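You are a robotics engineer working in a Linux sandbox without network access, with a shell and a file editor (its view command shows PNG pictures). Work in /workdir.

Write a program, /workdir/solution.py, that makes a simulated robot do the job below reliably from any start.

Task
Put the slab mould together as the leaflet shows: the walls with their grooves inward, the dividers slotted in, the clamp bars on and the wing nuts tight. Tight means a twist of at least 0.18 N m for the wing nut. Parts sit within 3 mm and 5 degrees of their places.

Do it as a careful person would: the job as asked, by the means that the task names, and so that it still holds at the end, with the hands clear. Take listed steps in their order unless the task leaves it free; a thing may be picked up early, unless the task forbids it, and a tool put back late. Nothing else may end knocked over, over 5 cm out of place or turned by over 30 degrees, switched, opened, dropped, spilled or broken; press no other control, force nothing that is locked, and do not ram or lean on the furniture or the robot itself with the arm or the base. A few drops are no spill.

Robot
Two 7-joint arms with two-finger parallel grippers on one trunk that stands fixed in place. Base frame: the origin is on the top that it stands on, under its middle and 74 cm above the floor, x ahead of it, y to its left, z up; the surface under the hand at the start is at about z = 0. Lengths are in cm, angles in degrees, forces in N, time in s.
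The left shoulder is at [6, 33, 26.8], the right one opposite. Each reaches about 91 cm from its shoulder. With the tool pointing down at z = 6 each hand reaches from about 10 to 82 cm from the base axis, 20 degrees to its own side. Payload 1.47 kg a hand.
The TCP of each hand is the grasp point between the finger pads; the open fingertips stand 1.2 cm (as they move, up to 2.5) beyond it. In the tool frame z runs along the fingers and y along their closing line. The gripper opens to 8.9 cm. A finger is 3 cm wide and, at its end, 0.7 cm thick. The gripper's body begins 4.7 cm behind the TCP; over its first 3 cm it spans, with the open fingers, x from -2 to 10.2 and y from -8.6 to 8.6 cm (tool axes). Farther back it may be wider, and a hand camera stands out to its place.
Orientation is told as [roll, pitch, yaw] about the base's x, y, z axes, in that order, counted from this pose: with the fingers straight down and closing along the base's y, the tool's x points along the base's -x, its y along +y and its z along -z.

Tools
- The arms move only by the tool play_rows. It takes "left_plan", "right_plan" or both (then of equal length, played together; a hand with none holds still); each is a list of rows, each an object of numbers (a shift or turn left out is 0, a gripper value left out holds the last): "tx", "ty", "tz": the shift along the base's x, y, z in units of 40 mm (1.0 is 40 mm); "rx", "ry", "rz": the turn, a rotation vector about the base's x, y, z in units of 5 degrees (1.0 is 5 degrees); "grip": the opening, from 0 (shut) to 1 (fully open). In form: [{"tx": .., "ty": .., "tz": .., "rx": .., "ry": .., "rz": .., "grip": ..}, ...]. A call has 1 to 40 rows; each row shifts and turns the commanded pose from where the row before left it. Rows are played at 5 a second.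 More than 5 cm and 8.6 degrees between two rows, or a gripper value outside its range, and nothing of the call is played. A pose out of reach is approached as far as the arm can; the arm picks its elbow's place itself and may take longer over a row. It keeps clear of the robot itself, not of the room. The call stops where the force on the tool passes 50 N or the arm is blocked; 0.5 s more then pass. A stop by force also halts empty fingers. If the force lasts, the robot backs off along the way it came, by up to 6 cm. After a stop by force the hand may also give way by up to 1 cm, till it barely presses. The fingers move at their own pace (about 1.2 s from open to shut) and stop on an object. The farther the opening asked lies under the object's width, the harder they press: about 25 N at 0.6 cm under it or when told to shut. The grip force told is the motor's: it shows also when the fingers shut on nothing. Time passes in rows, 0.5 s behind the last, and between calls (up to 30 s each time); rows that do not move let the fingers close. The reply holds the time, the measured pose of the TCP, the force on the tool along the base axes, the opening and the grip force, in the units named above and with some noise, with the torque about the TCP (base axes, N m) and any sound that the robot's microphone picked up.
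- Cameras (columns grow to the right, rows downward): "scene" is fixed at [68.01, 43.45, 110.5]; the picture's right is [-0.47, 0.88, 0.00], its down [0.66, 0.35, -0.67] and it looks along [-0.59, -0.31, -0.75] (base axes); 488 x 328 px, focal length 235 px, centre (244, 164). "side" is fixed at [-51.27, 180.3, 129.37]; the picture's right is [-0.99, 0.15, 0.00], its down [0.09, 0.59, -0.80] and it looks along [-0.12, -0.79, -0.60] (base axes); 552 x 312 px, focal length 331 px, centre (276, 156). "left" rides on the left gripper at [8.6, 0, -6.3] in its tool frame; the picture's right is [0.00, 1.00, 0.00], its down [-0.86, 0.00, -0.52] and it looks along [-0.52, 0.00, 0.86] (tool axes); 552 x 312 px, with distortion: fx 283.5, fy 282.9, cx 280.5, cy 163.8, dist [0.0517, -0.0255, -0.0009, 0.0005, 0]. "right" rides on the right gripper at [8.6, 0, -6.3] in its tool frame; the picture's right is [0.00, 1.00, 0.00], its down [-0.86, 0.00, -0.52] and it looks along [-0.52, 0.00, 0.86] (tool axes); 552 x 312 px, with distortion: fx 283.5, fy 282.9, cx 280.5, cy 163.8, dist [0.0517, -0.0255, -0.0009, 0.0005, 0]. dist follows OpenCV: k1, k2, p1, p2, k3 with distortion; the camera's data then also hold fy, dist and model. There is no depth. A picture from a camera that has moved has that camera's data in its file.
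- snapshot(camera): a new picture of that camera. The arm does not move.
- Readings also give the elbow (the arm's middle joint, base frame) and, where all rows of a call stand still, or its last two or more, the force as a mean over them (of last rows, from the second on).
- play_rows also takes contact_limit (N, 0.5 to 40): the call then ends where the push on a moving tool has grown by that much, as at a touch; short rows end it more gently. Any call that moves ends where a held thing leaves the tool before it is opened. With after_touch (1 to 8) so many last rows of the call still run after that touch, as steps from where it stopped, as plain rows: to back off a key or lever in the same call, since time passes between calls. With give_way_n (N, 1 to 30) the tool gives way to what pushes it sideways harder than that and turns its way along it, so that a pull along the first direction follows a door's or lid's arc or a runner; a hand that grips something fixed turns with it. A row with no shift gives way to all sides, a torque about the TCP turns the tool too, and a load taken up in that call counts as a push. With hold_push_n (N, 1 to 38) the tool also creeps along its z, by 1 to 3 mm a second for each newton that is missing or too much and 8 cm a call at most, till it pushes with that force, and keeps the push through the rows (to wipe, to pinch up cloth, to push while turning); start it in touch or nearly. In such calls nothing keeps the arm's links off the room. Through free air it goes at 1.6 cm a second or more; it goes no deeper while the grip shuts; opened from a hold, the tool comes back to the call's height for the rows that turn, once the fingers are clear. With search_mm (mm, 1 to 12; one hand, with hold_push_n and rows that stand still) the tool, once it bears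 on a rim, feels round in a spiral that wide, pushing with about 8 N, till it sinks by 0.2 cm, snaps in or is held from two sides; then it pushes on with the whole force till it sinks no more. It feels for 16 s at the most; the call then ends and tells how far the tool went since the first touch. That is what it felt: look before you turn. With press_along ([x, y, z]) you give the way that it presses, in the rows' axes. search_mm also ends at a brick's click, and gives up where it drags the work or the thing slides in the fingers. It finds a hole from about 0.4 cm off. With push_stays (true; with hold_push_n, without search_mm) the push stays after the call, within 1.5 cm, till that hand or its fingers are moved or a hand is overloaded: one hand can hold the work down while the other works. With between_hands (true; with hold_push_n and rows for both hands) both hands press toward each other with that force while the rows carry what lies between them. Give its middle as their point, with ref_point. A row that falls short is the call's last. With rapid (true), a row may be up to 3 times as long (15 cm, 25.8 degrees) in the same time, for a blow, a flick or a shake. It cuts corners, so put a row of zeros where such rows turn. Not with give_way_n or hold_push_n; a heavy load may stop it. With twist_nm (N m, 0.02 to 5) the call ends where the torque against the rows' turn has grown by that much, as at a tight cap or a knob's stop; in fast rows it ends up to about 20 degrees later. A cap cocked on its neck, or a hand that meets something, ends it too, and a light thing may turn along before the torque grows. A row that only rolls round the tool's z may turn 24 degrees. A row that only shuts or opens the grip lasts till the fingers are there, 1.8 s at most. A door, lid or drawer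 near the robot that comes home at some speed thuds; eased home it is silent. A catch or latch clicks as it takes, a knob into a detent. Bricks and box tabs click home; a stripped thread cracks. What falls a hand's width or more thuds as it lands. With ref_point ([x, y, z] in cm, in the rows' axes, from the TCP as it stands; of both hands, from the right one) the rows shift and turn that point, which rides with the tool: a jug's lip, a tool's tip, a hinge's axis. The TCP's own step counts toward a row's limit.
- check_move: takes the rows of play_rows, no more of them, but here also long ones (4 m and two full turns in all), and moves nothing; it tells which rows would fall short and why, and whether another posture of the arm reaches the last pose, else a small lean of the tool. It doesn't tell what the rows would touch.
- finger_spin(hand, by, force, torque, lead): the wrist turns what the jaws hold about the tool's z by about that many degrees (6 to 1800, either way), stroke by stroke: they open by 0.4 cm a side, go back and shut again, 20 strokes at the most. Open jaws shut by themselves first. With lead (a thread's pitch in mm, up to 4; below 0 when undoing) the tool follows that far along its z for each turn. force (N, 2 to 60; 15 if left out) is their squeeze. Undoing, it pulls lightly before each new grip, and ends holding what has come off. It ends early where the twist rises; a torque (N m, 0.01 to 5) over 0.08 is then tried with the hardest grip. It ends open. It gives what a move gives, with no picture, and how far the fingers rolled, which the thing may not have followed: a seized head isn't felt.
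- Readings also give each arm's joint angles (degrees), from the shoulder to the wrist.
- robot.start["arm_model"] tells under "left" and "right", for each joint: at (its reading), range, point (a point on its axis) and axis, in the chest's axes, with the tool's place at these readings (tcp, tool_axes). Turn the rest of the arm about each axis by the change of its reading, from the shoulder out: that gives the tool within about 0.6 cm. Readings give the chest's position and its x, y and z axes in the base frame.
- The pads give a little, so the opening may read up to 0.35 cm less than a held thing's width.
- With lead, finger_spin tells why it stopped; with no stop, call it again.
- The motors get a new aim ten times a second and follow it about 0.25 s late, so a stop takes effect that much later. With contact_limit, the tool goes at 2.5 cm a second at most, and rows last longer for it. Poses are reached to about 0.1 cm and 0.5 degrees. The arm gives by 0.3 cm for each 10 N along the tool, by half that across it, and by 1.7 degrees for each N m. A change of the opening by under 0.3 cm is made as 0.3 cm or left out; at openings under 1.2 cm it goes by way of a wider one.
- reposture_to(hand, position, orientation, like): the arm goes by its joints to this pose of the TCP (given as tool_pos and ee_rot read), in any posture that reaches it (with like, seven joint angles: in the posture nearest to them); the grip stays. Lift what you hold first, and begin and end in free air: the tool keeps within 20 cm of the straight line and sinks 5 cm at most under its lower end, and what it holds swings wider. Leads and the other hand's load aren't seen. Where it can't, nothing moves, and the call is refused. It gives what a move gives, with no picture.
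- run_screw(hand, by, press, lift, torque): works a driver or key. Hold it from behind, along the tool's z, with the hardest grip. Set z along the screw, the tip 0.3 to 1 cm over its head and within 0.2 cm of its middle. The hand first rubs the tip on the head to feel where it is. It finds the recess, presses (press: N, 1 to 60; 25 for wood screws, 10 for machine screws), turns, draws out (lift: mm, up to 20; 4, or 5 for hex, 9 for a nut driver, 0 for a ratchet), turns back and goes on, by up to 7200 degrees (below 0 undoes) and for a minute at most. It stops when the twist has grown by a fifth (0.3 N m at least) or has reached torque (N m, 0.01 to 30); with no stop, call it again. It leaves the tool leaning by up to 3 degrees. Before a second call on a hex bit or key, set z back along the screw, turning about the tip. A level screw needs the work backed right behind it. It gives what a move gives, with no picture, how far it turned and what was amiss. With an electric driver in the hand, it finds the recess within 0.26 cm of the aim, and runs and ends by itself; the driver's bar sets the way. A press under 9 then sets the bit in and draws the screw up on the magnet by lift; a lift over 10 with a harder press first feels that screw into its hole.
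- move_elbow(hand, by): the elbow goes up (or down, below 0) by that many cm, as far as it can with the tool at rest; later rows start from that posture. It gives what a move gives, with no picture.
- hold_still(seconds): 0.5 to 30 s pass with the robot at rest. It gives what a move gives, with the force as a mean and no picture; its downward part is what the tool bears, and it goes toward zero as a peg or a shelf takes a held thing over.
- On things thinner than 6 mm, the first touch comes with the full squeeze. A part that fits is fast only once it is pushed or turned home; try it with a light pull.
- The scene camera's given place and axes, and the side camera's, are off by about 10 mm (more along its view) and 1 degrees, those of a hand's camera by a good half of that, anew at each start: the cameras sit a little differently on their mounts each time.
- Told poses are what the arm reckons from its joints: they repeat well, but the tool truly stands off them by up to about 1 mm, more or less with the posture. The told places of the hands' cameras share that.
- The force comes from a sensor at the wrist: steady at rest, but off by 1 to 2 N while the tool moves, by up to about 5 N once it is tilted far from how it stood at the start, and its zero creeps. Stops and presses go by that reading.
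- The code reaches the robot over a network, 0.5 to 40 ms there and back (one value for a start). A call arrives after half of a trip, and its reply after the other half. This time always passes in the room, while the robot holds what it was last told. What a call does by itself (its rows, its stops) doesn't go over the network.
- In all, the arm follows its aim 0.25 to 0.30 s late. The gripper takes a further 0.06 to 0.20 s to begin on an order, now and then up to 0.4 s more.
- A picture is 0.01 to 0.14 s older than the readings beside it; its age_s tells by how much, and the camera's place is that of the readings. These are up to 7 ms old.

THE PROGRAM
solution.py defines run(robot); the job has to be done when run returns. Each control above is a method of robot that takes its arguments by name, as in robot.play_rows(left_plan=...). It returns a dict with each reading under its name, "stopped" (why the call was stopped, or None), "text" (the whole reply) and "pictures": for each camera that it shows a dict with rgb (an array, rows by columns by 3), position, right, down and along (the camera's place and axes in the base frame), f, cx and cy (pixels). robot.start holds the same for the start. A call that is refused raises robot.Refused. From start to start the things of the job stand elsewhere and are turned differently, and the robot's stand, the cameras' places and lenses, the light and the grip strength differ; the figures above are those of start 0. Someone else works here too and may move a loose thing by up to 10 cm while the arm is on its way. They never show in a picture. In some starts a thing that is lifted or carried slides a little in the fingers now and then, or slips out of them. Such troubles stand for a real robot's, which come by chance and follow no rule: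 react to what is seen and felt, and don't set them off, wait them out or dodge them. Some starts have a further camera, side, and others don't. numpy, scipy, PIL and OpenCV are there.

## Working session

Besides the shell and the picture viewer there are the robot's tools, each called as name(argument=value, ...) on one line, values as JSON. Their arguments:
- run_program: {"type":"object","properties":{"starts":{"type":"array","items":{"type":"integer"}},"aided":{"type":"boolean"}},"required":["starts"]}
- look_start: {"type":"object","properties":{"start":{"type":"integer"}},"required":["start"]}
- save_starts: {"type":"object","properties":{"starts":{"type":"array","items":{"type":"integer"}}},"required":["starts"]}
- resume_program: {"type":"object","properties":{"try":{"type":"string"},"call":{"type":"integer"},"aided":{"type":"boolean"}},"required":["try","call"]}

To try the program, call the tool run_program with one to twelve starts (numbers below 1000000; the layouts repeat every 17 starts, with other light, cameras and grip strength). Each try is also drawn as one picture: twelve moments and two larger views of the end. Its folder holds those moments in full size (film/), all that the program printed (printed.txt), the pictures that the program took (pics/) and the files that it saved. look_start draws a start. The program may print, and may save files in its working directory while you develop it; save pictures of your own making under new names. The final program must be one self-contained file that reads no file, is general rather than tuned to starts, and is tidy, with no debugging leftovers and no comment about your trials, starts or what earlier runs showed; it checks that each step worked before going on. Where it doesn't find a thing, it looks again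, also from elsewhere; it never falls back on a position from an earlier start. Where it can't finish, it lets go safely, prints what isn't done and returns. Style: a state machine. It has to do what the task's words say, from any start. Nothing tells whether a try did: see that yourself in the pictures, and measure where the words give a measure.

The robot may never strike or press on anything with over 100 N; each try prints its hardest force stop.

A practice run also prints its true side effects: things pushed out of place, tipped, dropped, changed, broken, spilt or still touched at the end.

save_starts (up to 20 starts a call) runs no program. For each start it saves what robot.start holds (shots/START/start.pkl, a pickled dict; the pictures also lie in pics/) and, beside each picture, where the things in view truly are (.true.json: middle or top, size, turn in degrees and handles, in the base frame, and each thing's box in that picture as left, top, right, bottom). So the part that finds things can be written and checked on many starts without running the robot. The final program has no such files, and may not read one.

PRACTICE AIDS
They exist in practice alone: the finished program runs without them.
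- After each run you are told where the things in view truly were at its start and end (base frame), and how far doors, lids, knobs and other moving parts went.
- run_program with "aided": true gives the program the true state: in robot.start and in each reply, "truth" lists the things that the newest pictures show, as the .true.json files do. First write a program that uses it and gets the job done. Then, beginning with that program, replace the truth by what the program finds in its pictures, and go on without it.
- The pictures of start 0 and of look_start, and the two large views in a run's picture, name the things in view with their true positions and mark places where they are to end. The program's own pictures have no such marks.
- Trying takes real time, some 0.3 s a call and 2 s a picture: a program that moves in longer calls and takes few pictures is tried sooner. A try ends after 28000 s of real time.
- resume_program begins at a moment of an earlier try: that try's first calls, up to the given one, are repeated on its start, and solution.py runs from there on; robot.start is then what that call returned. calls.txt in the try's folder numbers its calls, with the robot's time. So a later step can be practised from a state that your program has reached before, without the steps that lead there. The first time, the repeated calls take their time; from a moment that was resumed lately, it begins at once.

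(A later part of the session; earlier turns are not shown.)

```bash
cd /workdir; sed -n 1,520p src/h_job.py
```

```text
# ---------------------------------------------------------------- the job

OUTLOOKS = ((28, 20, 42), (44, 14, 42), (14, 52, 42))
PECKS = [(0, 0, 0), (0, 0.06, 0), (0, -0.06, 0), (0.07, 0, 0), (-0.07, 0, 0), (0, 0, 0.4), (0, 0, -0.4),
         (0.06, 0.1, 0), (-0.06, -0.1, 0), (-0.12, 0.05, 0), (0.12, -0.05, 0)]
NUT_PECKS = [np.zeros(3)] + [radius * direction(angle) for radius, step in ((0.13, 60), (0.26, 30))
                             for angle in range(90, 450, step)]
NUDGES = [(0, 0), (0.09, 0), (-0.09, 0), (0.17, 0), (-0.17, 0), (0, 0.09), (0, -0.09)]
REACHES = [(0, 0), (0, 0.2), (0, -0.2), (0, 0.4), (0, -0.4), (0.4, 0), (-0.4, 0)]
IN_HAND = (0.3, 0.15, 0.3, 3, 5, 2)
OVER_STUDS = STUD_TOP + 2.5
LOOSENED = 0.9
TIGHT = 0.36  # N m, with a margin for the noise of the reading and for settling
STROKE_END = 195
SLACK = 90  # degrees by which a wing nut first stays short of the bar
SETBACKS_PER_PART, SETBACKS_IN_ALL = 8, 30


class Job:
    """The state machine. Each state is a method that returns the next state, or None at the end."""

    def __init__(self, robot):
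        link = Link(robot)
        self.arms = [Arm(link, hand) for hand in HANDS]
        self.room = Room(self.arms)
        self.planner = Planner(self.room)
        self.views, self.bench = [], None
        self.plan = self.goal = self.sought = self.stray = None
        self.unchecked = False
        self.setbacks = self.all_setbacks = 0

    @property
    def mould(self):
        return self.room.mould

    @property
    def hold(self):
        return self.plan.holds[0]

    def nearest_first(self, point):
        return sorted(self.arms, key=lambda arm: np.linalg.norm((point - arm.chain.shoulder)[:2]))

    # ------------------------------------------------------------ finding everything

    def look_around(self):
        """Each hand turns on the spot, high up, to find the base and the leaflet."""
        for arm in self.arms:
            arm.line(arm.pose.at_height(max(38, arm.pose.p[2])))
            spot = arm.pose.p
            if self.setbacks:
                spot = OUTLOOKS[self.setbacks % len(OUTLOOKS)] * np.array([1, np.sign(arm.chain.shoulder[1]), 1])
                self.room.park(self.room.other(arm))
            azimuth = heading(spot - arm.chain.shoulder)
            rolls = np.linspace(30, 330, 5)[::1 if (arm.pose.yaw + 180 - azimuth) % 360 < 180 else -1]
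            arm.reposture(Pose(spot, tool_axes(azimuth + rolls[0])))
            for roll in rolls:
                arm.line(Pose(spot, tool_axes(azimuth + roll)))
                self.views.append(self.room.view(arm))
            arm.straighten()
        base = find_base(self.views)
        if base is None:
            raise Trouble("the base was not found")
        for arm in self.arms:
            white_balance(self.views, base, arm.eye)
        self.note_surroundings(base)
        self.room.mould = Mould(base)
        return self.calibrate

    def note_surroundings(self, base):
        """The leaflet tells how the bench is laid out, and where the wall behind it is."""
        leaflet = find_leaflet(self.views, base)
        if leaflet is None:
            raise Trouble("the leaflet was not found")
        self.room.fixtures = leaflet_boxes(leaflet) + wall_boxes(leaflet)
        self.room.other_work = leaflet_boxes(leaflet, 36, 120)
        self.bench = Pose(base.p, leaflet.R)

    def calibrate(self):
        """Views of the base from all round give its place, and how the cameras sit on the hands."""
        base = self.mould.base
        middle = base.pose(FLOOR_TOP * Z)
        for arm in self.nearest_first(middle)[::-1]:
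            poses = self.room.viewpoints(arm, middle, 30, 5)
            poses += self.room.viewpoints(arm, middle, 25, 2, slants=(0, 15, 45))[::-1]
            self.views += self.room.views_from(arm, poses)
        eyes, trials = [arm.eye for arm in self.arms], []
        for quarter in (0, 90):
            for eye in eyes:
                eye.error = np.zeros(6)
            group = Group([Thing(BASE, base.pose.turned(quarter * Z))], (1, 1, 0.05, 0, 0, 4))
            fit(self.views, [group], eyes=eyes, reaches=(12, 9) + COARSE)
            trials.append((group.quality, group.things[0].pose, [eye.error for eye in eyes]))
        quality, base.pose, errors = max(trials, key=lambda trial: trial[0])
        log('  calibrate', [t[0] for t in trials], base.pose.p, base.pose.yaw, errors)
        if quality < 0.6:
            raise Trouble("the base's outline does not fit the pictures")
        for eye, error in zip(eyes, errors):
            eye.error = error
            white_balance(self.views, base.pose, eye)
        self.note_surroundings(base.pose.at_height(0))
        return self.survey

    def look_over(self, spots, distance, count):
        """Views of spots on the bench, each by the nearer arm that can see it."""
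        plans = {arm: [] for arm in self.arms}
        for spot in spots:
            wanted = count
            for arm in self.nearest_first(spot):
                poses = self.room.viewpoints(arm, spot, distance, wanted) if wanted else []
                plans[arm] += poses
                wanted -= len(poses)
        return [view for arm, poses in plans.items() for view in self.room.views_from(arm, poses)]

    def survey(self):
        """Finds the parts in their holders and the wing nuts on the bench."""
        room, base = self.room, self.mould.base
        self.views += self.look_over(self.bench([(x, 3, 3) for x in (-36, -22, 22, 36)]), 30, 2)
        for kinds, count in (([LONG_WALL], 2), ([SHORT_WALL], 2), ([ONE_SLOT, TWO_SLOT], 3), ([BAR], 2)):
            frame = self.bench.at_height(base.pose.p[2] + HOLDER_TOP)
            room.loose += find_standing(self.views, kinds, frame, (56, 28), room.things, count)
        groups = [Group([base], (1, 1, 0.1, 0, 0, 4))] + [Group([thing], LOOSE) for thing in room.loose]
        fit(self.views, groups, eyes=[arm.eye for arm in self.arms], reaches=(5,) + FINE)
        self.mould.level = base.pose.p[2]
        for kinds, width, rim in (((LONG_WALL, SHORT_WALL), 20.0, 2.5), ((ONE_SLOT, TWO_SLOT), 21.5, 1.75)):
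            parts = [thing for thing in room.loose if thing.kind in kinds]
            if parts:
                holder = Holder(parts, self.bench, width, rim)
                room.fixtures += holder.boxes
                room.free_spots += holder.free_spots
                room.other_work += holder.beyond if ONE_SLOT in kinds else Boxes()
        room.loose += find_nuts(self.views, self.bench, (65, 50), (0.9,), room.things)
        log('  eyes', [a.eye.error for a in self.arms], [round(g.quality, 2) for g in groups], 'base', base.pose.p, base.pose.yaw)
        log(*['  found %s %s %.1f\n' % (t.kind.name, t.middle, t.pose.yaw) for t in room.loose])
        self.setbacks = 0
        return self.make_room

    def make_room(self):
        """Where a place lies too near a shoulder for either hand, draws the empty base a little way on by a rail."""
        base, shift = self.mould.base, self.planner.best_slide()
        log('  slide', shift)
        holds = [hold for hold in self.planner.picks(base, RAIL_GRIPS)
                 if self.room.effort(hold.arm, (base.pose @ hold.grip.pose).moved(shift), 1, base) < math.inf]
        if not shift.any() or not holds:
            return self.choose
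        arm, grip = holds[0].arm, holds[0].grip
        self.room.park(self.room.other(arm))
        arm.set_opening(grip.opening)
        self.room.go(arm, (base.pose @ grip.pose).raised(8))
        arm.straighten()
        self.mould.measure([self.room.view(arm)], self.room.things)
        goal = base.pose @ grip.pose
        arm.line(goal.raised(1.5))
        arm.feel(goal.p - arm.pose.p)
        if arm.pose.p[2] > goal.p[2] + 0.3 or not grip.fits(arm.shut()):
            arm.release(grip.opening)
            raise Trouble("the fingers missed the base's rail")
        start = arm.pose.p
        arm.feel(shift, limit=25, step=0.3)
        log('  slid', arm.pose.p - start, arm.wrench())
        self.mould.move_to(base.pose.moved((arm.pose.p - start) * [1, 1, 0]))
        arm.release(grip.opening)
        self.mould.measure([self.room.view(arm)], self.room.things)
        return self.choose

    def find_mould(self):
        """Looks for the mould anew, from all sides."""
        base = self.mould.base.pose
        for arm in self.arms:
            self.room.back_out(arm)
        views = self.look_over([base(FLOOR_TOP * Z)], 36, 5)
        found = find_base(views)
        if found is None:
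            raise MouldMoved("the mould was not found")
        self.mould.move_to(flat(*found.p[:2], base.p[2], base.yaw + wrap(found.yaw - base.yaw, 90)))
        self.mould.measure(views, self.room.things, 1.5)
        return self.regroup

    def find(self, views, kind, point, radius):
        """Adds a part that the views show near a point to those known; tells whether there was one."""
        if kind is NUT:
            found = find_nuts(views, flat(*point[:2]), (radius, radius), (0.9, 3.0, 8.5), self.room.things)
        else:
            targets = [self.mould.target(place) for place in self.mould.open_places() if place.kind is kind]
            found = find_stray(views, kind, point, radius, self.room.things, self.room.fixtures, targets)
        log('  find', kind.name, point, [(t.middle, t.pose.R[2]) for t in found])
        self.room.loose += found
        self.stray = min(found, key=lambda thing: np.linalg.norm(thing.middle - point), default=None)
        return bool(found)

    def search_near(self):
        """Looks from all sides where a part was last known to be, and then round that spot."""
        kind, spot = self.sought[0], np.r_[self.sought[1][:2], 2.0]
        views = self.look_over([spot], 28, 4)
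        if not self.find(views, kind, spot, 15):
            views += self.look_over([spot + 17 * direction(angle) for angle in range(0, 360, 90)], 30, 2)
            self.find(views, kind, spot, 30)
        return self.choose

    def search_wide(self):
        """Looks over the whole bench, spot by spot, for a part of the kind that is wanted next."""
        kind = self.mould.open_places()[0].kind
        spots = self.bench([(x, y, 2) for x in (0, -28, 28, -52, 52) for y in (4, -20)])
        for spot in spots:
            if self.find(self.look_over([spot], 32, 3), kind, spot, 20):
                return self.choose
        print(f"No {kind.name} was found.")
        return self.give_up

    # ------------------------------------------------------------ fetching a part

    def choose(self):
        """Chooses the next part, its place, the hands and the grips; a part that had strayed goes first."""
        places = self.mould.open_places()
        if not places:
            return self.tighten if self.mould.untried else self.finish
        things = [thing for thing in self.room.loose if thing.kind is places[0].kind]
        if not things:
            return self.search_wide
        for place, thing in itertools.product(places, things):
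            if self.mould.contains(place, thing):
                return self.adopt(place, thing)
        self.plan = self.best_plan(places, things)
        if not self.plan:
            self.room.loose.remove(things[0])
            raise Missing(f"no way was found to fetch a {things[0].kind.name}", things[0].kind, things[0].middle)
        log('  plan', self.plan.thing.kind.name, self.plan.thing.middle, [(h.arm.hand, h.grip.pose.p, h.grip.pose.R[:, 2], round(h.cost, 1), h.place and h.place.pose.p, h.turn) for h in self.plan.holds], [m.p for m in self.plan.meetings], self.plan.spot and self.plan.spot.p)
        return self.hover

    def best_plan(self, places, things):
        """The plan for one of the things, or None. Only where it must does a hand go where other work may stand."""
        for cautious in (True, False):
            self.room.cautious = cautious
            plan = self.planner.plan(places, [self.stray]) if self.stray in things else None
            plan = plan or self.planner.plan(places, things) or self.planner.push_free(things[0], blindly=not cautious)
            if plan:
                return plan
        return None

    def adopt(self, place, thing):
        """Goes on with a part that has slipped into its place."""
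        if thing.kind is not NUT:
            self.room.loose.remove(thing)
            place.thing = Thing(place.kind, self.mould.target(place))
            return self.choose
        thing.pose = flat(*self.mould.target(place).p[:2], self.mould.base.pose.p[2] + THREAD_TOP, thing.pose.yaw)
        self.reach_nut(place, thing)
        self.room.loose.remove(thing)
        thing.pose = self.target.at_height(self.target.p[2] + self.nut_gap() - 0.1).turned(-self.swept(thing.pose.yaw) * Z)
        self.hold.arm.set_opening(STROKE_OPENING)
        return self.run_down

    def hover(self):
        """Looks at the part from just above; if it has moved, the plan is made anew."""
        thing, arm, grip = self.plan.thing, self.hold.arm, self.hold.grip
        pose, stance = thing.pose, thing.stance
        self.room.park(self.room.other(arm))
        arm.set_opening(grip.opening)
        self.room.go(arm, (pose @ grip.pose).backed(7))
        arm.straighten()
        if not relocate(thing, self.room.view(arm), self.room.things):
            self.room.loose.remove(thing)
            raise Missing(f"the {thing.kind.name} is not where it was", thing.kind, thing.middle)
        self.goal = thing.stance @ stance.inv() @ pose @ grip.pose
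        shift, turn = pose.gap(thing.pose)
        log('  relocated', thing.middle, shift, turn)
        return self.choose if np.linalg.norm(shift) > 1 or np.linalg.norm(turn) > 15 else self.reach_down

    def reach_down(self):
        """Feels down to the part; after a touch just short of the goal, the fingertips keep a little above that."""
        arm, grip, along = self.hold.arm, self.hold.grip, self.goal.R[:, 2]
        arm.line(self.goal.backed(3.5))
        touched = arm.feel(self.goal.p + 0.3 * grip.low * along - arm.pose.p, step=0.3)
        log('  down', touched, arm.pose.gap(self.goal))
        if touched and (self.goal.p - arm.pose.p) @ along > 0.5:
            arm.release(grip.opening)
            raise Trouble(f"the fingers met something at the {self.plan.thing.kind.name}")
        if touched:
            arm.play([row(-(0.12 + finger_reach(grip.width) - finger_reach(grip.opening)) * along), row()])
        return self.pick_up if self.plan.push is None else self.push_part

    def push_part(self):
        """Pushes a part that no hand can get at a little way on."""
        thing, arm = self.plan.thing, self.hold.arm
        self.room.loose.remove(thing)
        arm.feel(self.plan.push, limit=5, step=0.25)
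        log('  pushed', self.plan.push, arm.pose.p - self.goal.p)
        clear = arm.pose.moved(-0.5 * unit(self.plan.push))
        arm.follow([clear, clear.backed(8)])
        arm.set_opening(FULL_OPEN)
        raise Missing(f"the {thing.kind.name} had to be pushed free", thing.kind, thing.middle + self.plan.push)

    def pick_up(self):
        """Shuts the fingers on the part and lifts it."""
        thing, arm, grip = self.plan.thing, self.hold.arm, self.hold.grip
        width = arm.shut()
        log('  gripped', width, grip.width, arm.pose.gap(self.goal))
        if not (grip.fits(width) or self.plan.spot and width > 0.2):
            arm.release(grip.opening)
            raise Trouble(f"the fingers missed the {thing.kind.name}")
        self.room.loose.remove(thing)
        arm.take(thing)
        arm.play([row(0.5 * Z), row()])
        if arm.feel(1.6 * Z, limit=10, step=0.4):
            arm.release(grip.opening)
            raise Missing(f"the {thing.kind.name} did not come free", thing.kind, thing.middle)
        arm.line(self.room.within_reach(arm, arm.pose.raised(5)))
        return self.size_up if grip.askew and thing.kind is not NUT else self.carry

    def size_up(self):
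        """Sees how far a part that was taken askew has turned between the pads, and plans the rest of its way anew."""
        arm, grip, thing = self.hold.arm, self.hold.grip, self.plan.thing
        view, pads = self.room.view(arm), arm.pose.backed(-2)
        groups = [Group([Thing(thing.kind, arm.load.pose.turned(roll * pads.R[:, 0], pads.p))], IN_HAND, pads)
                  for roll in range(-28, 29, 7)]
        for group in groups:
            fit([view], [group], reaches=(5,) + FINE)
        best = max(groups, key=lambda group: group.quality + group.ends_quality / 2)
        log('  size up', [(round(g.quality, 2), round(g.ends_quality, 2), (arm.pose.inv() @ g.things[0].pose).R[1].round(2)) for g in groups], grip.pose.inv().R[1])
        if best.found:
            arm.held.pose = arm.pose.inv() @ best.things[0].pose
        grip.pose = arm.held.pose.inv()
        puts = self.planner.puts(self.mould.open_places())
        plans = (way(thing, puts, [self.hold]) for way in (self.planner.pass_once, self.planner.pass_twice))
        self.plan = next(filter(None, plans), self.plan)
        return self.carry

    def carry(self):
        if len(self.plan.holds) > 1:
            return self.hand_over
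        return self.lay_down if self.plan.spot else self.set_level

    def hand_over(self):
        """The other hand takes the part in free air."""
        giving, taking = self.plan.holds[:2]
        giver, taker = giving.arm, taking.arm
        self.room.park(taker)
        self.room.go(giver, giver.holding(self.plan.meetings[0]))
        giver.straighten()
        taker.set_opening(taking.grip.opening)
        self.room.go(taker, (giver.load.pose @ taking.grip.pose).backed(7))
        load = giver.load
        refit(load, [self.room.view(giver), self.room.view(taker)], IN_HAND, giver.pose.backed(-2))
        giver.held.pose = giver.pose.inv() @ load.pose
        if not self.reach_for(giver, taker, taking.grip):
            raise Trouble(f"the {taker.hand} hand could not take the {load.kind.name}")
        taker.take(Thing(load.kind, giver.load.pose @ taking.grip.symmetry))
        taking.grip = taking.grip.mirrored(taking.grip.symmetry)
        del self.plan.holds[0], self.plan.meetings[0]
        giver.release(giving.grip.opening)
        self.room.park(giver)
        return self.carry

    @staticmethod
    def reach_for(giver, taker, grip):
        """Feels in with open fingers, a little to one side after each bump; tells whether they got the part."""
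        for aside in REACHES:
            giver.check_hold()
            goal = giver.load.pose @ grip.pose @ Pose(np.r_[aside, 0])
            taker.line(goal.backed(3.5))
            taker.feel(goal.p - taker.pose.p, limit=2.5, step=0.25)
            log('  reach', aside, taker.pose.gap(goal))
            if np.linalg.norm(goal.p - taker.pose.p) < 0.3 and grip.fits(taker.shut()):
                log('  taken', taker.opening, taker.wrench())
                return True
            taker.release(grip.opening)
        return False

    def lay_down(self):
        """Lays the part on a free spot, to be fetched from there."""
        arm, kind = self.hold.arm, self.plan.thing.kind
        self.room.park(self.room.other(arm))
        self.room.go(arm, self.plan.spot.raised(6))
        arm.line(self.plan.spot.raised(2))
        if not arm.feel(-3 * Z, limit=2.0):
            raise Trouble(f"the {kind.name} found nothing to lie on")
        self.sought = kind, arm.pose.p
        self.setbacks += 1
        arm.release(arm.opening + 2)
        return self.search_near if self.setbacks <= SETBACKS_PER_PART else self.give_up

    # ------------------------------------------------------------ putting it in its place

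    @property
    def target(self):
        return self.mould.target(self.hold.place, self.hold.turn)

    @property
    def foot(self):
        """Height of the held part's foot over the base's."""
        return self.hold.arm.load.pose.p[2] - self.mould.base.pose.p[2]

    def aim(self, height, aside=(0, 0, 0)):
        """The tool's pose that holds the part over its place, with its foot at a height; aside is x, y and yaw."""
        part = self.target.at_height(self.mould.base.pose.p[2] + height) @ flat(aside[0], aside[1], 0, aside[2])
        return self.hold.arm.holding(part)

    def rest(self):
        """The first rest on which the hand can set its part down, as the part's pose there."""
        arm, base = self.hold.arm, self.mould.base.pose
        hand, obstacles = gripper_boxes(self.hold.grip.width + LOOSENED), self.room.obstacles(arm)
        rests = [flat(*base((x, y, z)), self.target.yaw + turn) for x, y, z, turn in self.hold.place.rests]
        return max(rests, key=lambda rest: min(0.25, *(self.room.gap(arm, arm.holding(via), hand, obstacles, 8)
                                                       for via in (rest, rest.at_height(OVER_STUDS)))))

    def set_level(self):
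        """Sets the part down on a rest for a moment, which tells its height in the fingers.

        If it has slid, or has not gone in before, the fingers let it stand level there and take it anew.
        """
        arm, grip, kind = self.hold.arm, self.hold.grip, self.hold.place.kind
        self.room.park(self.room.other(arm))
        self.room.go(arm, arm.holding(self.rest().at_height(OVER_STUDS)))
        arm.straighten()
        self.mould.measure([self.room.view(arm)], self.room.things + [arm.load])
        rest = self.rest()
        self.room.go(arm, arm.holding(rest.at_height(OVER_STUDS)))
        arm.line(arm.holding(rest.raised(2.8)))
        touched = arm.feel(-3.8 * Z, limit=3 if kind is NUT else 6, step=0.12)
        excess = arm.load.pose.p[2] - rest.p[2]
        log('  rest', touched, self.mould.base.pose.local(rest.p), round(excess, 3), arm.wrench())
        if not touched or excess > 2.5:
            raise Trouble(f"the {kind.name} did not meet the mould as it should")
        standing = flat(*arm.load.pose.p[:2], rest.p[2], arm.load.pose.yaw)
        if abs(excess) > (0.3 if kind is NUT else 0.15) or self.plan.misses:
            arm.set_opening(grip.width + LOOSENED)
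            arm.feel((standing @ grip.pose).p - arm.pose.p)
            log('  anew', arm.pose.gap(standing @ grip.pose))
            if not grip.fits(arm.shut()):
                arm.release(grip.opening)
                raise Missing(f"the fingers lost the {kind.name} on the mould", kind, rest.p)
        arm.take(Thing(kind, standing))
        arm.line(arm.pose.raised(OVER_STUDS - rest.p[2]))
        return self.line_up

    def line_up(self):
        """Brings the part just over its place, by views that show both."""
        arm, place = self.hold.arm, self.hold.place
        self.room.go(arm, self.aim(OVER_STUDS))
        arm.straighten()
        arm.line(self.aim(place.entry + 0.8))
        seen = False
        for _ in range(2):
            arm.settle(self.aim(place.entry + 0.5))
            seen = self.measure(0.09 if seen else 0.5)
            log('  line up', arm.pose.gap(self.aim(place.entry + 0.5)))
        return self.seat

    def measure(self, doubt):
        """One view shows both the held part and the mould; tells whether the part was made out."""
        arm = self.hold.arm
        view, load = self.room.view(arm), arm.load
        seen = load.kind is NUT or refit(load, [view], (doubt, 0.1, 0, 0, 0, 0.3), Pose(arm.pose.p, load.pose.R))
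        arm.held.pose = arm.pose.inv() @ load.pose
        self.mould.measure([view], self.room.things + [load], 2 * doubt)
        return seen

    def seat(self):
        """Lowers the part very gently, a little to one side each time that it stands on a rim.

        After a miss the tries are spread more widely; a wing nut that misses again is laid down and taken anew.
        """
        arm, place, misses = self.hold.arm, self.hold.place, self.plan.misses
        pecks, limit = (NUT_PECKS, 2.0) if place.kind is NUT else (PECKS, 1.0)
        if misses:
            spread = (1 + misses / 2) * np.array([0.17, 0.17, 0] if place.kind is NUT else [0.08, 0.08, 0.3])
            pecks = pecks[:1] + list(spread * self.room.chance.normal(size=(14, 3)))
        for aside in pecks:
            arm.settle(self.aim(place.entry + 0.3, aside))
            log('   peck', np.round(aside, 2), self.target.local(arm.load.pose.p), round(wrap(arm.load.pose.yaw - self.target.yaw), 2))
            arm.feel((place.entry - 0.45 - self.foot) * Z, limit=limit, step=0.06)
            log('     at', round(self.foot - place.entry, 2), self.target.local(arm.load.pose.p))
            entered = self.foot < place.entry - 0.3
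            if entered and self.press_home():
                self.plan.thing.pose = self.target.at_height(self.mould.base.pose.p[2] + place.home)
                return self.run_down if place.kind is NUT else self.let_go
            arm.play(rows_between(arm.pose, arm.pose.raised(place.entry + 0.3 - self.foot), 0.5))
            if entered:
                break
        self.plan.misses += 1
        if place.kind is NUT and misses:
            self.plan.spot = self.planner.laying_pose(arm, self.plan.thing)
        raise Trouble(f"the {place.kind.name} did not go in")

    def press_home(self):
        """Slides the part down in its guides, with a nudge where it catches; tells whether it is far enough in."""
        arm, place = self.hold.arm, self.hold.place
        axes, last = self.target.R[:, :2], np.zeros(2)
        for nudge in np.array(NUDGES):
            if nudge.any():
                arm.play([row(0.25 * Z), row(axes @ (nudge - last))])
                last = nudge
            arm.feel((place.home - 0.3 - self.foot) * Z, limit=4.5)
            log('   pressed', nudge, round(self.foot - place.home, 2), [w @ self.target.R for w in arm.wrench()])
            if self.foot < place.home + 0.15:
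                return True
        arm.play([row(-axes @ last)])
        return self.foot < place.home + 0.25 * (place.entry - place.home)

    def let_go(self):
        """Lets go of the part, and presses both its ends down."""
        arm, place, grip = self.hold.arm, self.hold.place, self.hold.grip
        place.thing, self.unchecked = Thing(place.kind, self.target), True
        arm.set_opening(grip.opening)
        arm.line(arm.pose.raised(5))
        far = -np.sign(grip.pose.p[0]) * place.kind.length * np.array([0.3, 0.15, 0])
        excess = [self.press(place.thing, spots, 12) for spots in (far, -far)]
        if abs(excess[0]) > 0.3:
            excess[0] = self.press(place.thing, far, 12)
        if np.abs(excess).max() > 0.3:
            place.thing, self.unchecked = None, False
            raise Missing(f"the {place.kind.name} is not down in its place", place.kind, self.target.p)
        return self.check_part

    def check_part(self):
        """Checks from above that the part is in its place."""
        arm, place = self.hold.arm, self.hold.place
        self.unchecked = False
        self.room.go(arm, (place.thing.pose @ self.hold.grip.pose).backed(7))
```

```bash
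cd /workdir; sed -n 520,700p src/h_job.py; cat src/a_head.py
```

```text
        self.room.go(arm, (place.thing.pose @ self.hold.grip.pose).backed(7))
        arm.set_opening(FULL_OPEN)
        astray = self.mould.measure([self.room.view(arm)], self.room.things)
        log(*['     %s %s %.2f\n' % (p.kind.name, (self.mould.base.pose.inv() @ p.thing.pose).p - p.pose.p, wrap((self.mould.base.pose.inv() @ p.thing.pose).yaw - p.pose.yaw, 180)) for p in self.mould.places if p.thing])
        if place.thing in astray:
            place.thing = None
            raise Missing(f"the {place.kind.name} does not sit in its place", place.kind, self.target.p)
        self.setbacks = 0
        return self.choose

    def press(self, thing, spots, force):
        """Presses on a part with shut fingers, at the first spot in reach; returns by how much it stands too high."""
        arm, start = self.hold.arm, self.hold.arm.pose
        tips = [Pose(thing.pose((spot, 0, thing.kind.height)), start.R) for spot in spots]
        tools = [tip.backed(finger_reach(0)).raised(1.5 * abs(start.R[2, 0])) for tip in tips]
        hand, obstacles = gripper_boxes(0), self.room.obstacles(arm)
        tool = next((tool for tool in tools if self.room.gap(arm, tool.raised(1), hand, obstacles, 4) > 0.5), tools[-1])
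        arm.shut()
        arm.follow([tool.at_height(start.p[2]), tool.raised(1.6)])
        arm.feel(-2.4 * Z, limit=force, step=0.2)
        excess = arm.pose.p[2] - tool.p[2]
        log('  press', thing.kind.name, thing.pose.local(tool.p), round(excess, 3), arm.read('contact_force'))
        arm.line(tool.at_height(start.p[2]))
        return excess

    # ------------------------------------------------------------ the wing nuts

    def reach_nut(self, place, nut):
        """Brings open fingers down round a wing nut that is on its stud."""
        puts = self.planner.puts([place], nut)
        if not puts:
            raise Trouble("no hand can turn the wing nut")
        self.plan = Plan(nut, puts[:1])
        arm = self.hold.arm
        self.room.park(self.room.other(arm))
        arm.set_opening(STROKE_OPENING)
        self.room.go(arm, self.stroke_pose.raised(STROKE_LIFT))
        arm.straighten()
        self.mould.measure([self.room.view(arm)], self.room.things)
        arm.line(self.stroke_pose.raised(1.5))
        if arm.feel(self.stroke_pose.p - arm.pose.p, step=0.3):
            raise Trouble("the fingers met something at the wing nut")

    def swept(self, yaw):
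        """How many degrees into a stroke a wing nut's yaw lies."""
        return wrap(self.target.yaw - yaw - 100) + 100

    @property
    def stroke_pose(self):
        """The tool's pose on the wing nut, as early in a stroke as its wings allow."""
        nut = self.plan.thing.pose
        angle = wrap(self.swept(nut.yaw) - 80, 180) + 80
        return self.target.at_height(nut.p[2] + 0.1).turned(-angle * Z) @ self.hold.grip.pose

    def regrip(self):
        """Opens the fingers, rolls back and takes the wings anew."""
        arm, start = self.hold.arm, self.stroke_pose
        arm.held = None
        back = self.swept(arm.pose.yaw + 180) - self.swept(start.yaw + 180)
        arm.play([row(opening=STROKE_OPENING)] + roll_rows(back, 22.5))
        arm.play(rows_between(arm.pose, start) + [row(opening=0)])
        log('  regrip', round(self.swept(start.yaw + 180)), arm.opening, arm.pose.gap(start), arm.read('contact_force'), arm.link.reading['clock'])
        if not self.hold.grip.fits(arm.opening):
            arm.release(STROKE_OPENING, STROKE_LIFT)
            self.hold.place.thing = None
            raise Missing("the fingers missed the wing nut on its stud", NUT, start.p)

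    def turn_nut(self, angle, step, **limit):
        """Screws the wing nut on by an angle, or to the end of the stroke; tells whether it was stopped early."""
        arm, nut = self.hold.arm, self.plan.thing
        if arm.held or arm.opening > 1 or self.swept(arm.pose.yaw + 180) > STROKE_END - 15:
            self.regrip()
        before = self.swept(arm.pose.yaw + 180)
        stopped = arm.play(roll_rows(-min(angle, STROKE_END - before), step), **limit)
        turned = self.swept(arm.pose.yaw + 180) - before
        nut.pose = flat(*self.target.p[:2], nut.pose.p[2] - THREAD_PITCH * turned / 360, arm.pose.yaw + 180)
        log('   turned', round(turned, 1), bool(stopped), 'deg %.0f' % ((self.target.p[2] - nut.pose.p[2]) * 3600), arm.read('contact_force'), arm.read('wrist_torque'), arm.opening, said(arm.link.reading['text']))
        return stopped is not None

    def nut_gap(self):
        """How far the wing nut is over the bar, as a touch on its wings tells."""
        self.hold.arm.release(STROKE_OPENING, 3)
        return self.press(Thing(NUT, self.target), [0], 3)

    def run_down(self):
        """Spins the wing nut down to just over the bar, for one tight nut alone would tip the bar up."""
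        nut, place = self.plan.thing, self.hold.place
        for _ in range(16):
            left = (nut.pose.p[2] - self.target.p[2]) / THREAD_PITCH * 360 - SLACK
            if left < 10 or self.turn_nut(left, 22.5, twist_nm=0.2):
                break
        if abs(self.nut_gap()) > 0.3:
            raise Missing("the wing nut has not gone down its stud", NUT, nut.middle)
        place.thing, self.setbacks = nut, 0
        return self.choose

    def tighten(self):
        """Turns the next wing nut till it meets the bar, then step by step till it bears the twist of a tight one."""
        place = self.mould.untried[0]
        self.reach_nut(place, place.thing)
        arm = self.hold.arm
        idle = arm.twist(2)
        for _ in range(6):
            if self.turn_nut(180, 5, twist_nm=0.15):
                break
        for _ in range(40):
            self.turn_nut(4, 2)
            twist = arm.read("wrist_torque")[2] - idle
            twist = arm.twist(6) - idle if twist > TIGHT - 0.12 else twist
            log('    twist', round(twist, 3), round(idle, 3))
            if twist > TIGHT:
                arm.release(STROKE_OPENING, STROKE_LIFT)
                del self.mould.untried[0]
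                self.setbacks = 0
                return self.choose
        arm.release(STROKE_OPENING, STROKE_LIFT)
        raise Trouble("the wing nut does not get tight")

    # ------------------------------------------------------------ setbacks and the end

    def setback(self, state, trouble):
        """The state to go on with after a trouble."""
        print(f"Setback: {trouble}.")
        self.setbacks += 1
        self.all_setbacks += 1
        if state in (self.give_up, self.finish):
            return None
        if self.setbacks > SETBACKS_PER_PART or self.all_setbacks > SETBACKS_IN_ALL:
            return self.give_up
        if state in (self.look_around, self.calibrate):
            return self.look_around
        if isinstance(trouble, MouldMoved) or state == self.find_mould:
            return self.find_mould
        if isinstance(trouble, Missing):
            self.sought = trouble.kind, trouble.point
            return self.search_near
        if state in (self.hover, self.reach_down, self.pick_up):
            self.planner.failed_picks.append(self.plan.thing.pose @ self.hold.grip.pose)
        return self.regroup

    def regroup(self):
        """Lifts the hands clear, and takes the job up again."""
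        for arm in self.arms:
            self.room.back_out(arm)
        if self.unchecked:
            return self.check_part
        return self.carry if any(arm.held for arm in self.arms) else self.choose

    def give_up(self):
        """Lays down what a hand still holds."""
        for arm in self.arms:
            if arm.held:
                with contextlib.suppress(Trouble):
                    self.room.go(arm, arm.holding(self.plan.thing.pose.raised(3)))
                arm.feel(-arm.pose.p[2] * Z, step=0.3)
                arm.release(arm.opening + 1.5)
        return self.finish

    def finish(self):
        """Takes the hands away, and tells what isn't done."""
        places = self.mould.places if self.mould else [place for step in leaflet_steps() for place in step]
        left = [place.kind.name for place in places if not place.thing]
        left += ["tightening the wing nuts"] if not self.mould or self.mould.untried else []
        print("Not done: " + ", ".join(left) + "." if left else "The mould is put together.")
        for arm in self.arms:
            with contextlib.suppress(Trouble):
                self.room.park(arm)
        return None


def run(robot):
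    job = Job(robot)
    state = job.look_around
    while state:
        try:
            state = state()
        except (Trouble, ValueError, cv2.error) as trouble:
            state = job.setback(state, trouble)
"""Assembles the slab mould: long walls, short walls, dividers, clamp bars and wing nuts.

Lengths are in cm and angles in degrees. The job runs as a state machine (class Job).
"""
import contextlib
import functools
import itertools
import math

import cv2
import numpy as np
from scipy.spatial.transform import Rotation

HANDS = ("left", "right")
X, Y, Z = np.eye(3)
TOOL_DOWN = np.diag([-1.0, 1.0, -1.0])


class Trouble(Exception):
    """A step did not work; the state machine decides how to go on."""


class NoWay(Trouble):
    """A hand cannot get to a pose, or the robot would not carry out a call."""


class MouldMoved(Trouble):
    """The mould is not where it was thought to be."""


class Missing(Trouble):
    """A part is not where it was thought to be; it was last known near a point."""

    def __init__(self, text, kind, point):
        super().__init__(text)
        self.kind, self.point = kind, point


# ---------------------------------------------------------------- poses

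def spin(vector):
    """Rotation matrix of a rotation vector in degrees."""
    return cv2.Rodrigues(np.radians(np.asarray(vector, float)))[0]


def spin_of(matrix):
    """Rotation vector in degrees of a rotation matrix."""
    return Rotation.from_matrix(matrix).as_rotvec(degrees=True)


def wrap(angle, period=360.0):
    return (angle + period / 2) % period - period / 2


def heading(vector):
    return math.degrees(math.atan2(vector[1], vector[0]))


def direction(angle):
    return np.array([math.cos(math.radians(angle)), math.sin(math.radians(angle)), 0.0])


def unit(vector):
    return vector / np.linalg.norm(vector)


class Pose:
    """A rigid placement: position p and axes R (as columns)."""

    def __init__(self, p=(0, 0, 0), R=None):
        self.p = np.array(p, float)
        self.R = np.eye(3) if R is None else np.array(R, float)

    def __matmul__(self, other):
        return Pose(self.p + self.R @ other.p, self.R @ other.R)

    def __call__(self, points):
        return np.asarray(points, float) @ self.R.T + self.p

    def local(self, points):
        return (np.asarray(points, float) - self.p) @ self.R

    def inv(self):
        back = np.linalg.inv(self.R)
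        return Pose(-back @ self.p, back)

    def moved(self, shift):
        return Pose(self.p + shift, self.R)

    def raised(self, height):
        return self.moved(height * Z)

    def backed(self, distance):
        """This pose, drawn back along its own z."""
        return self.moved(-distance * self.R[:, 2])

    def at_height(self, height):
        return self.raised(height - self.p[2])

    def turned(self, vector, about=None):
        """This pose turned by a rotation vector (outer axes) about a point."""
        about = self.p if about is None else np.asarray(about, float)
        turn = spin(vector)
        return Pose(about + turn @ (self.p - about), turn @ self.R)

    def gap(self, other):
        """Shift and turn (outer axes) that lead from this pose to the other."""
        return other.p - self.p, spin_of(other.R @ self.R.T)

    @property
    def yaw(self):
        return heading(self.R[:, 0])


def flat(x, y, z=0.0, yaw=0.0):
    return Pose((x, y, z), spin(yaw * Z))


def tool_axes(yaw, pitch=0.0, roll=0.0):
    return spin(yaw * Z) @ spin(roll * X) @ spin(pitch * Y) @ TOOL_DOWN
```

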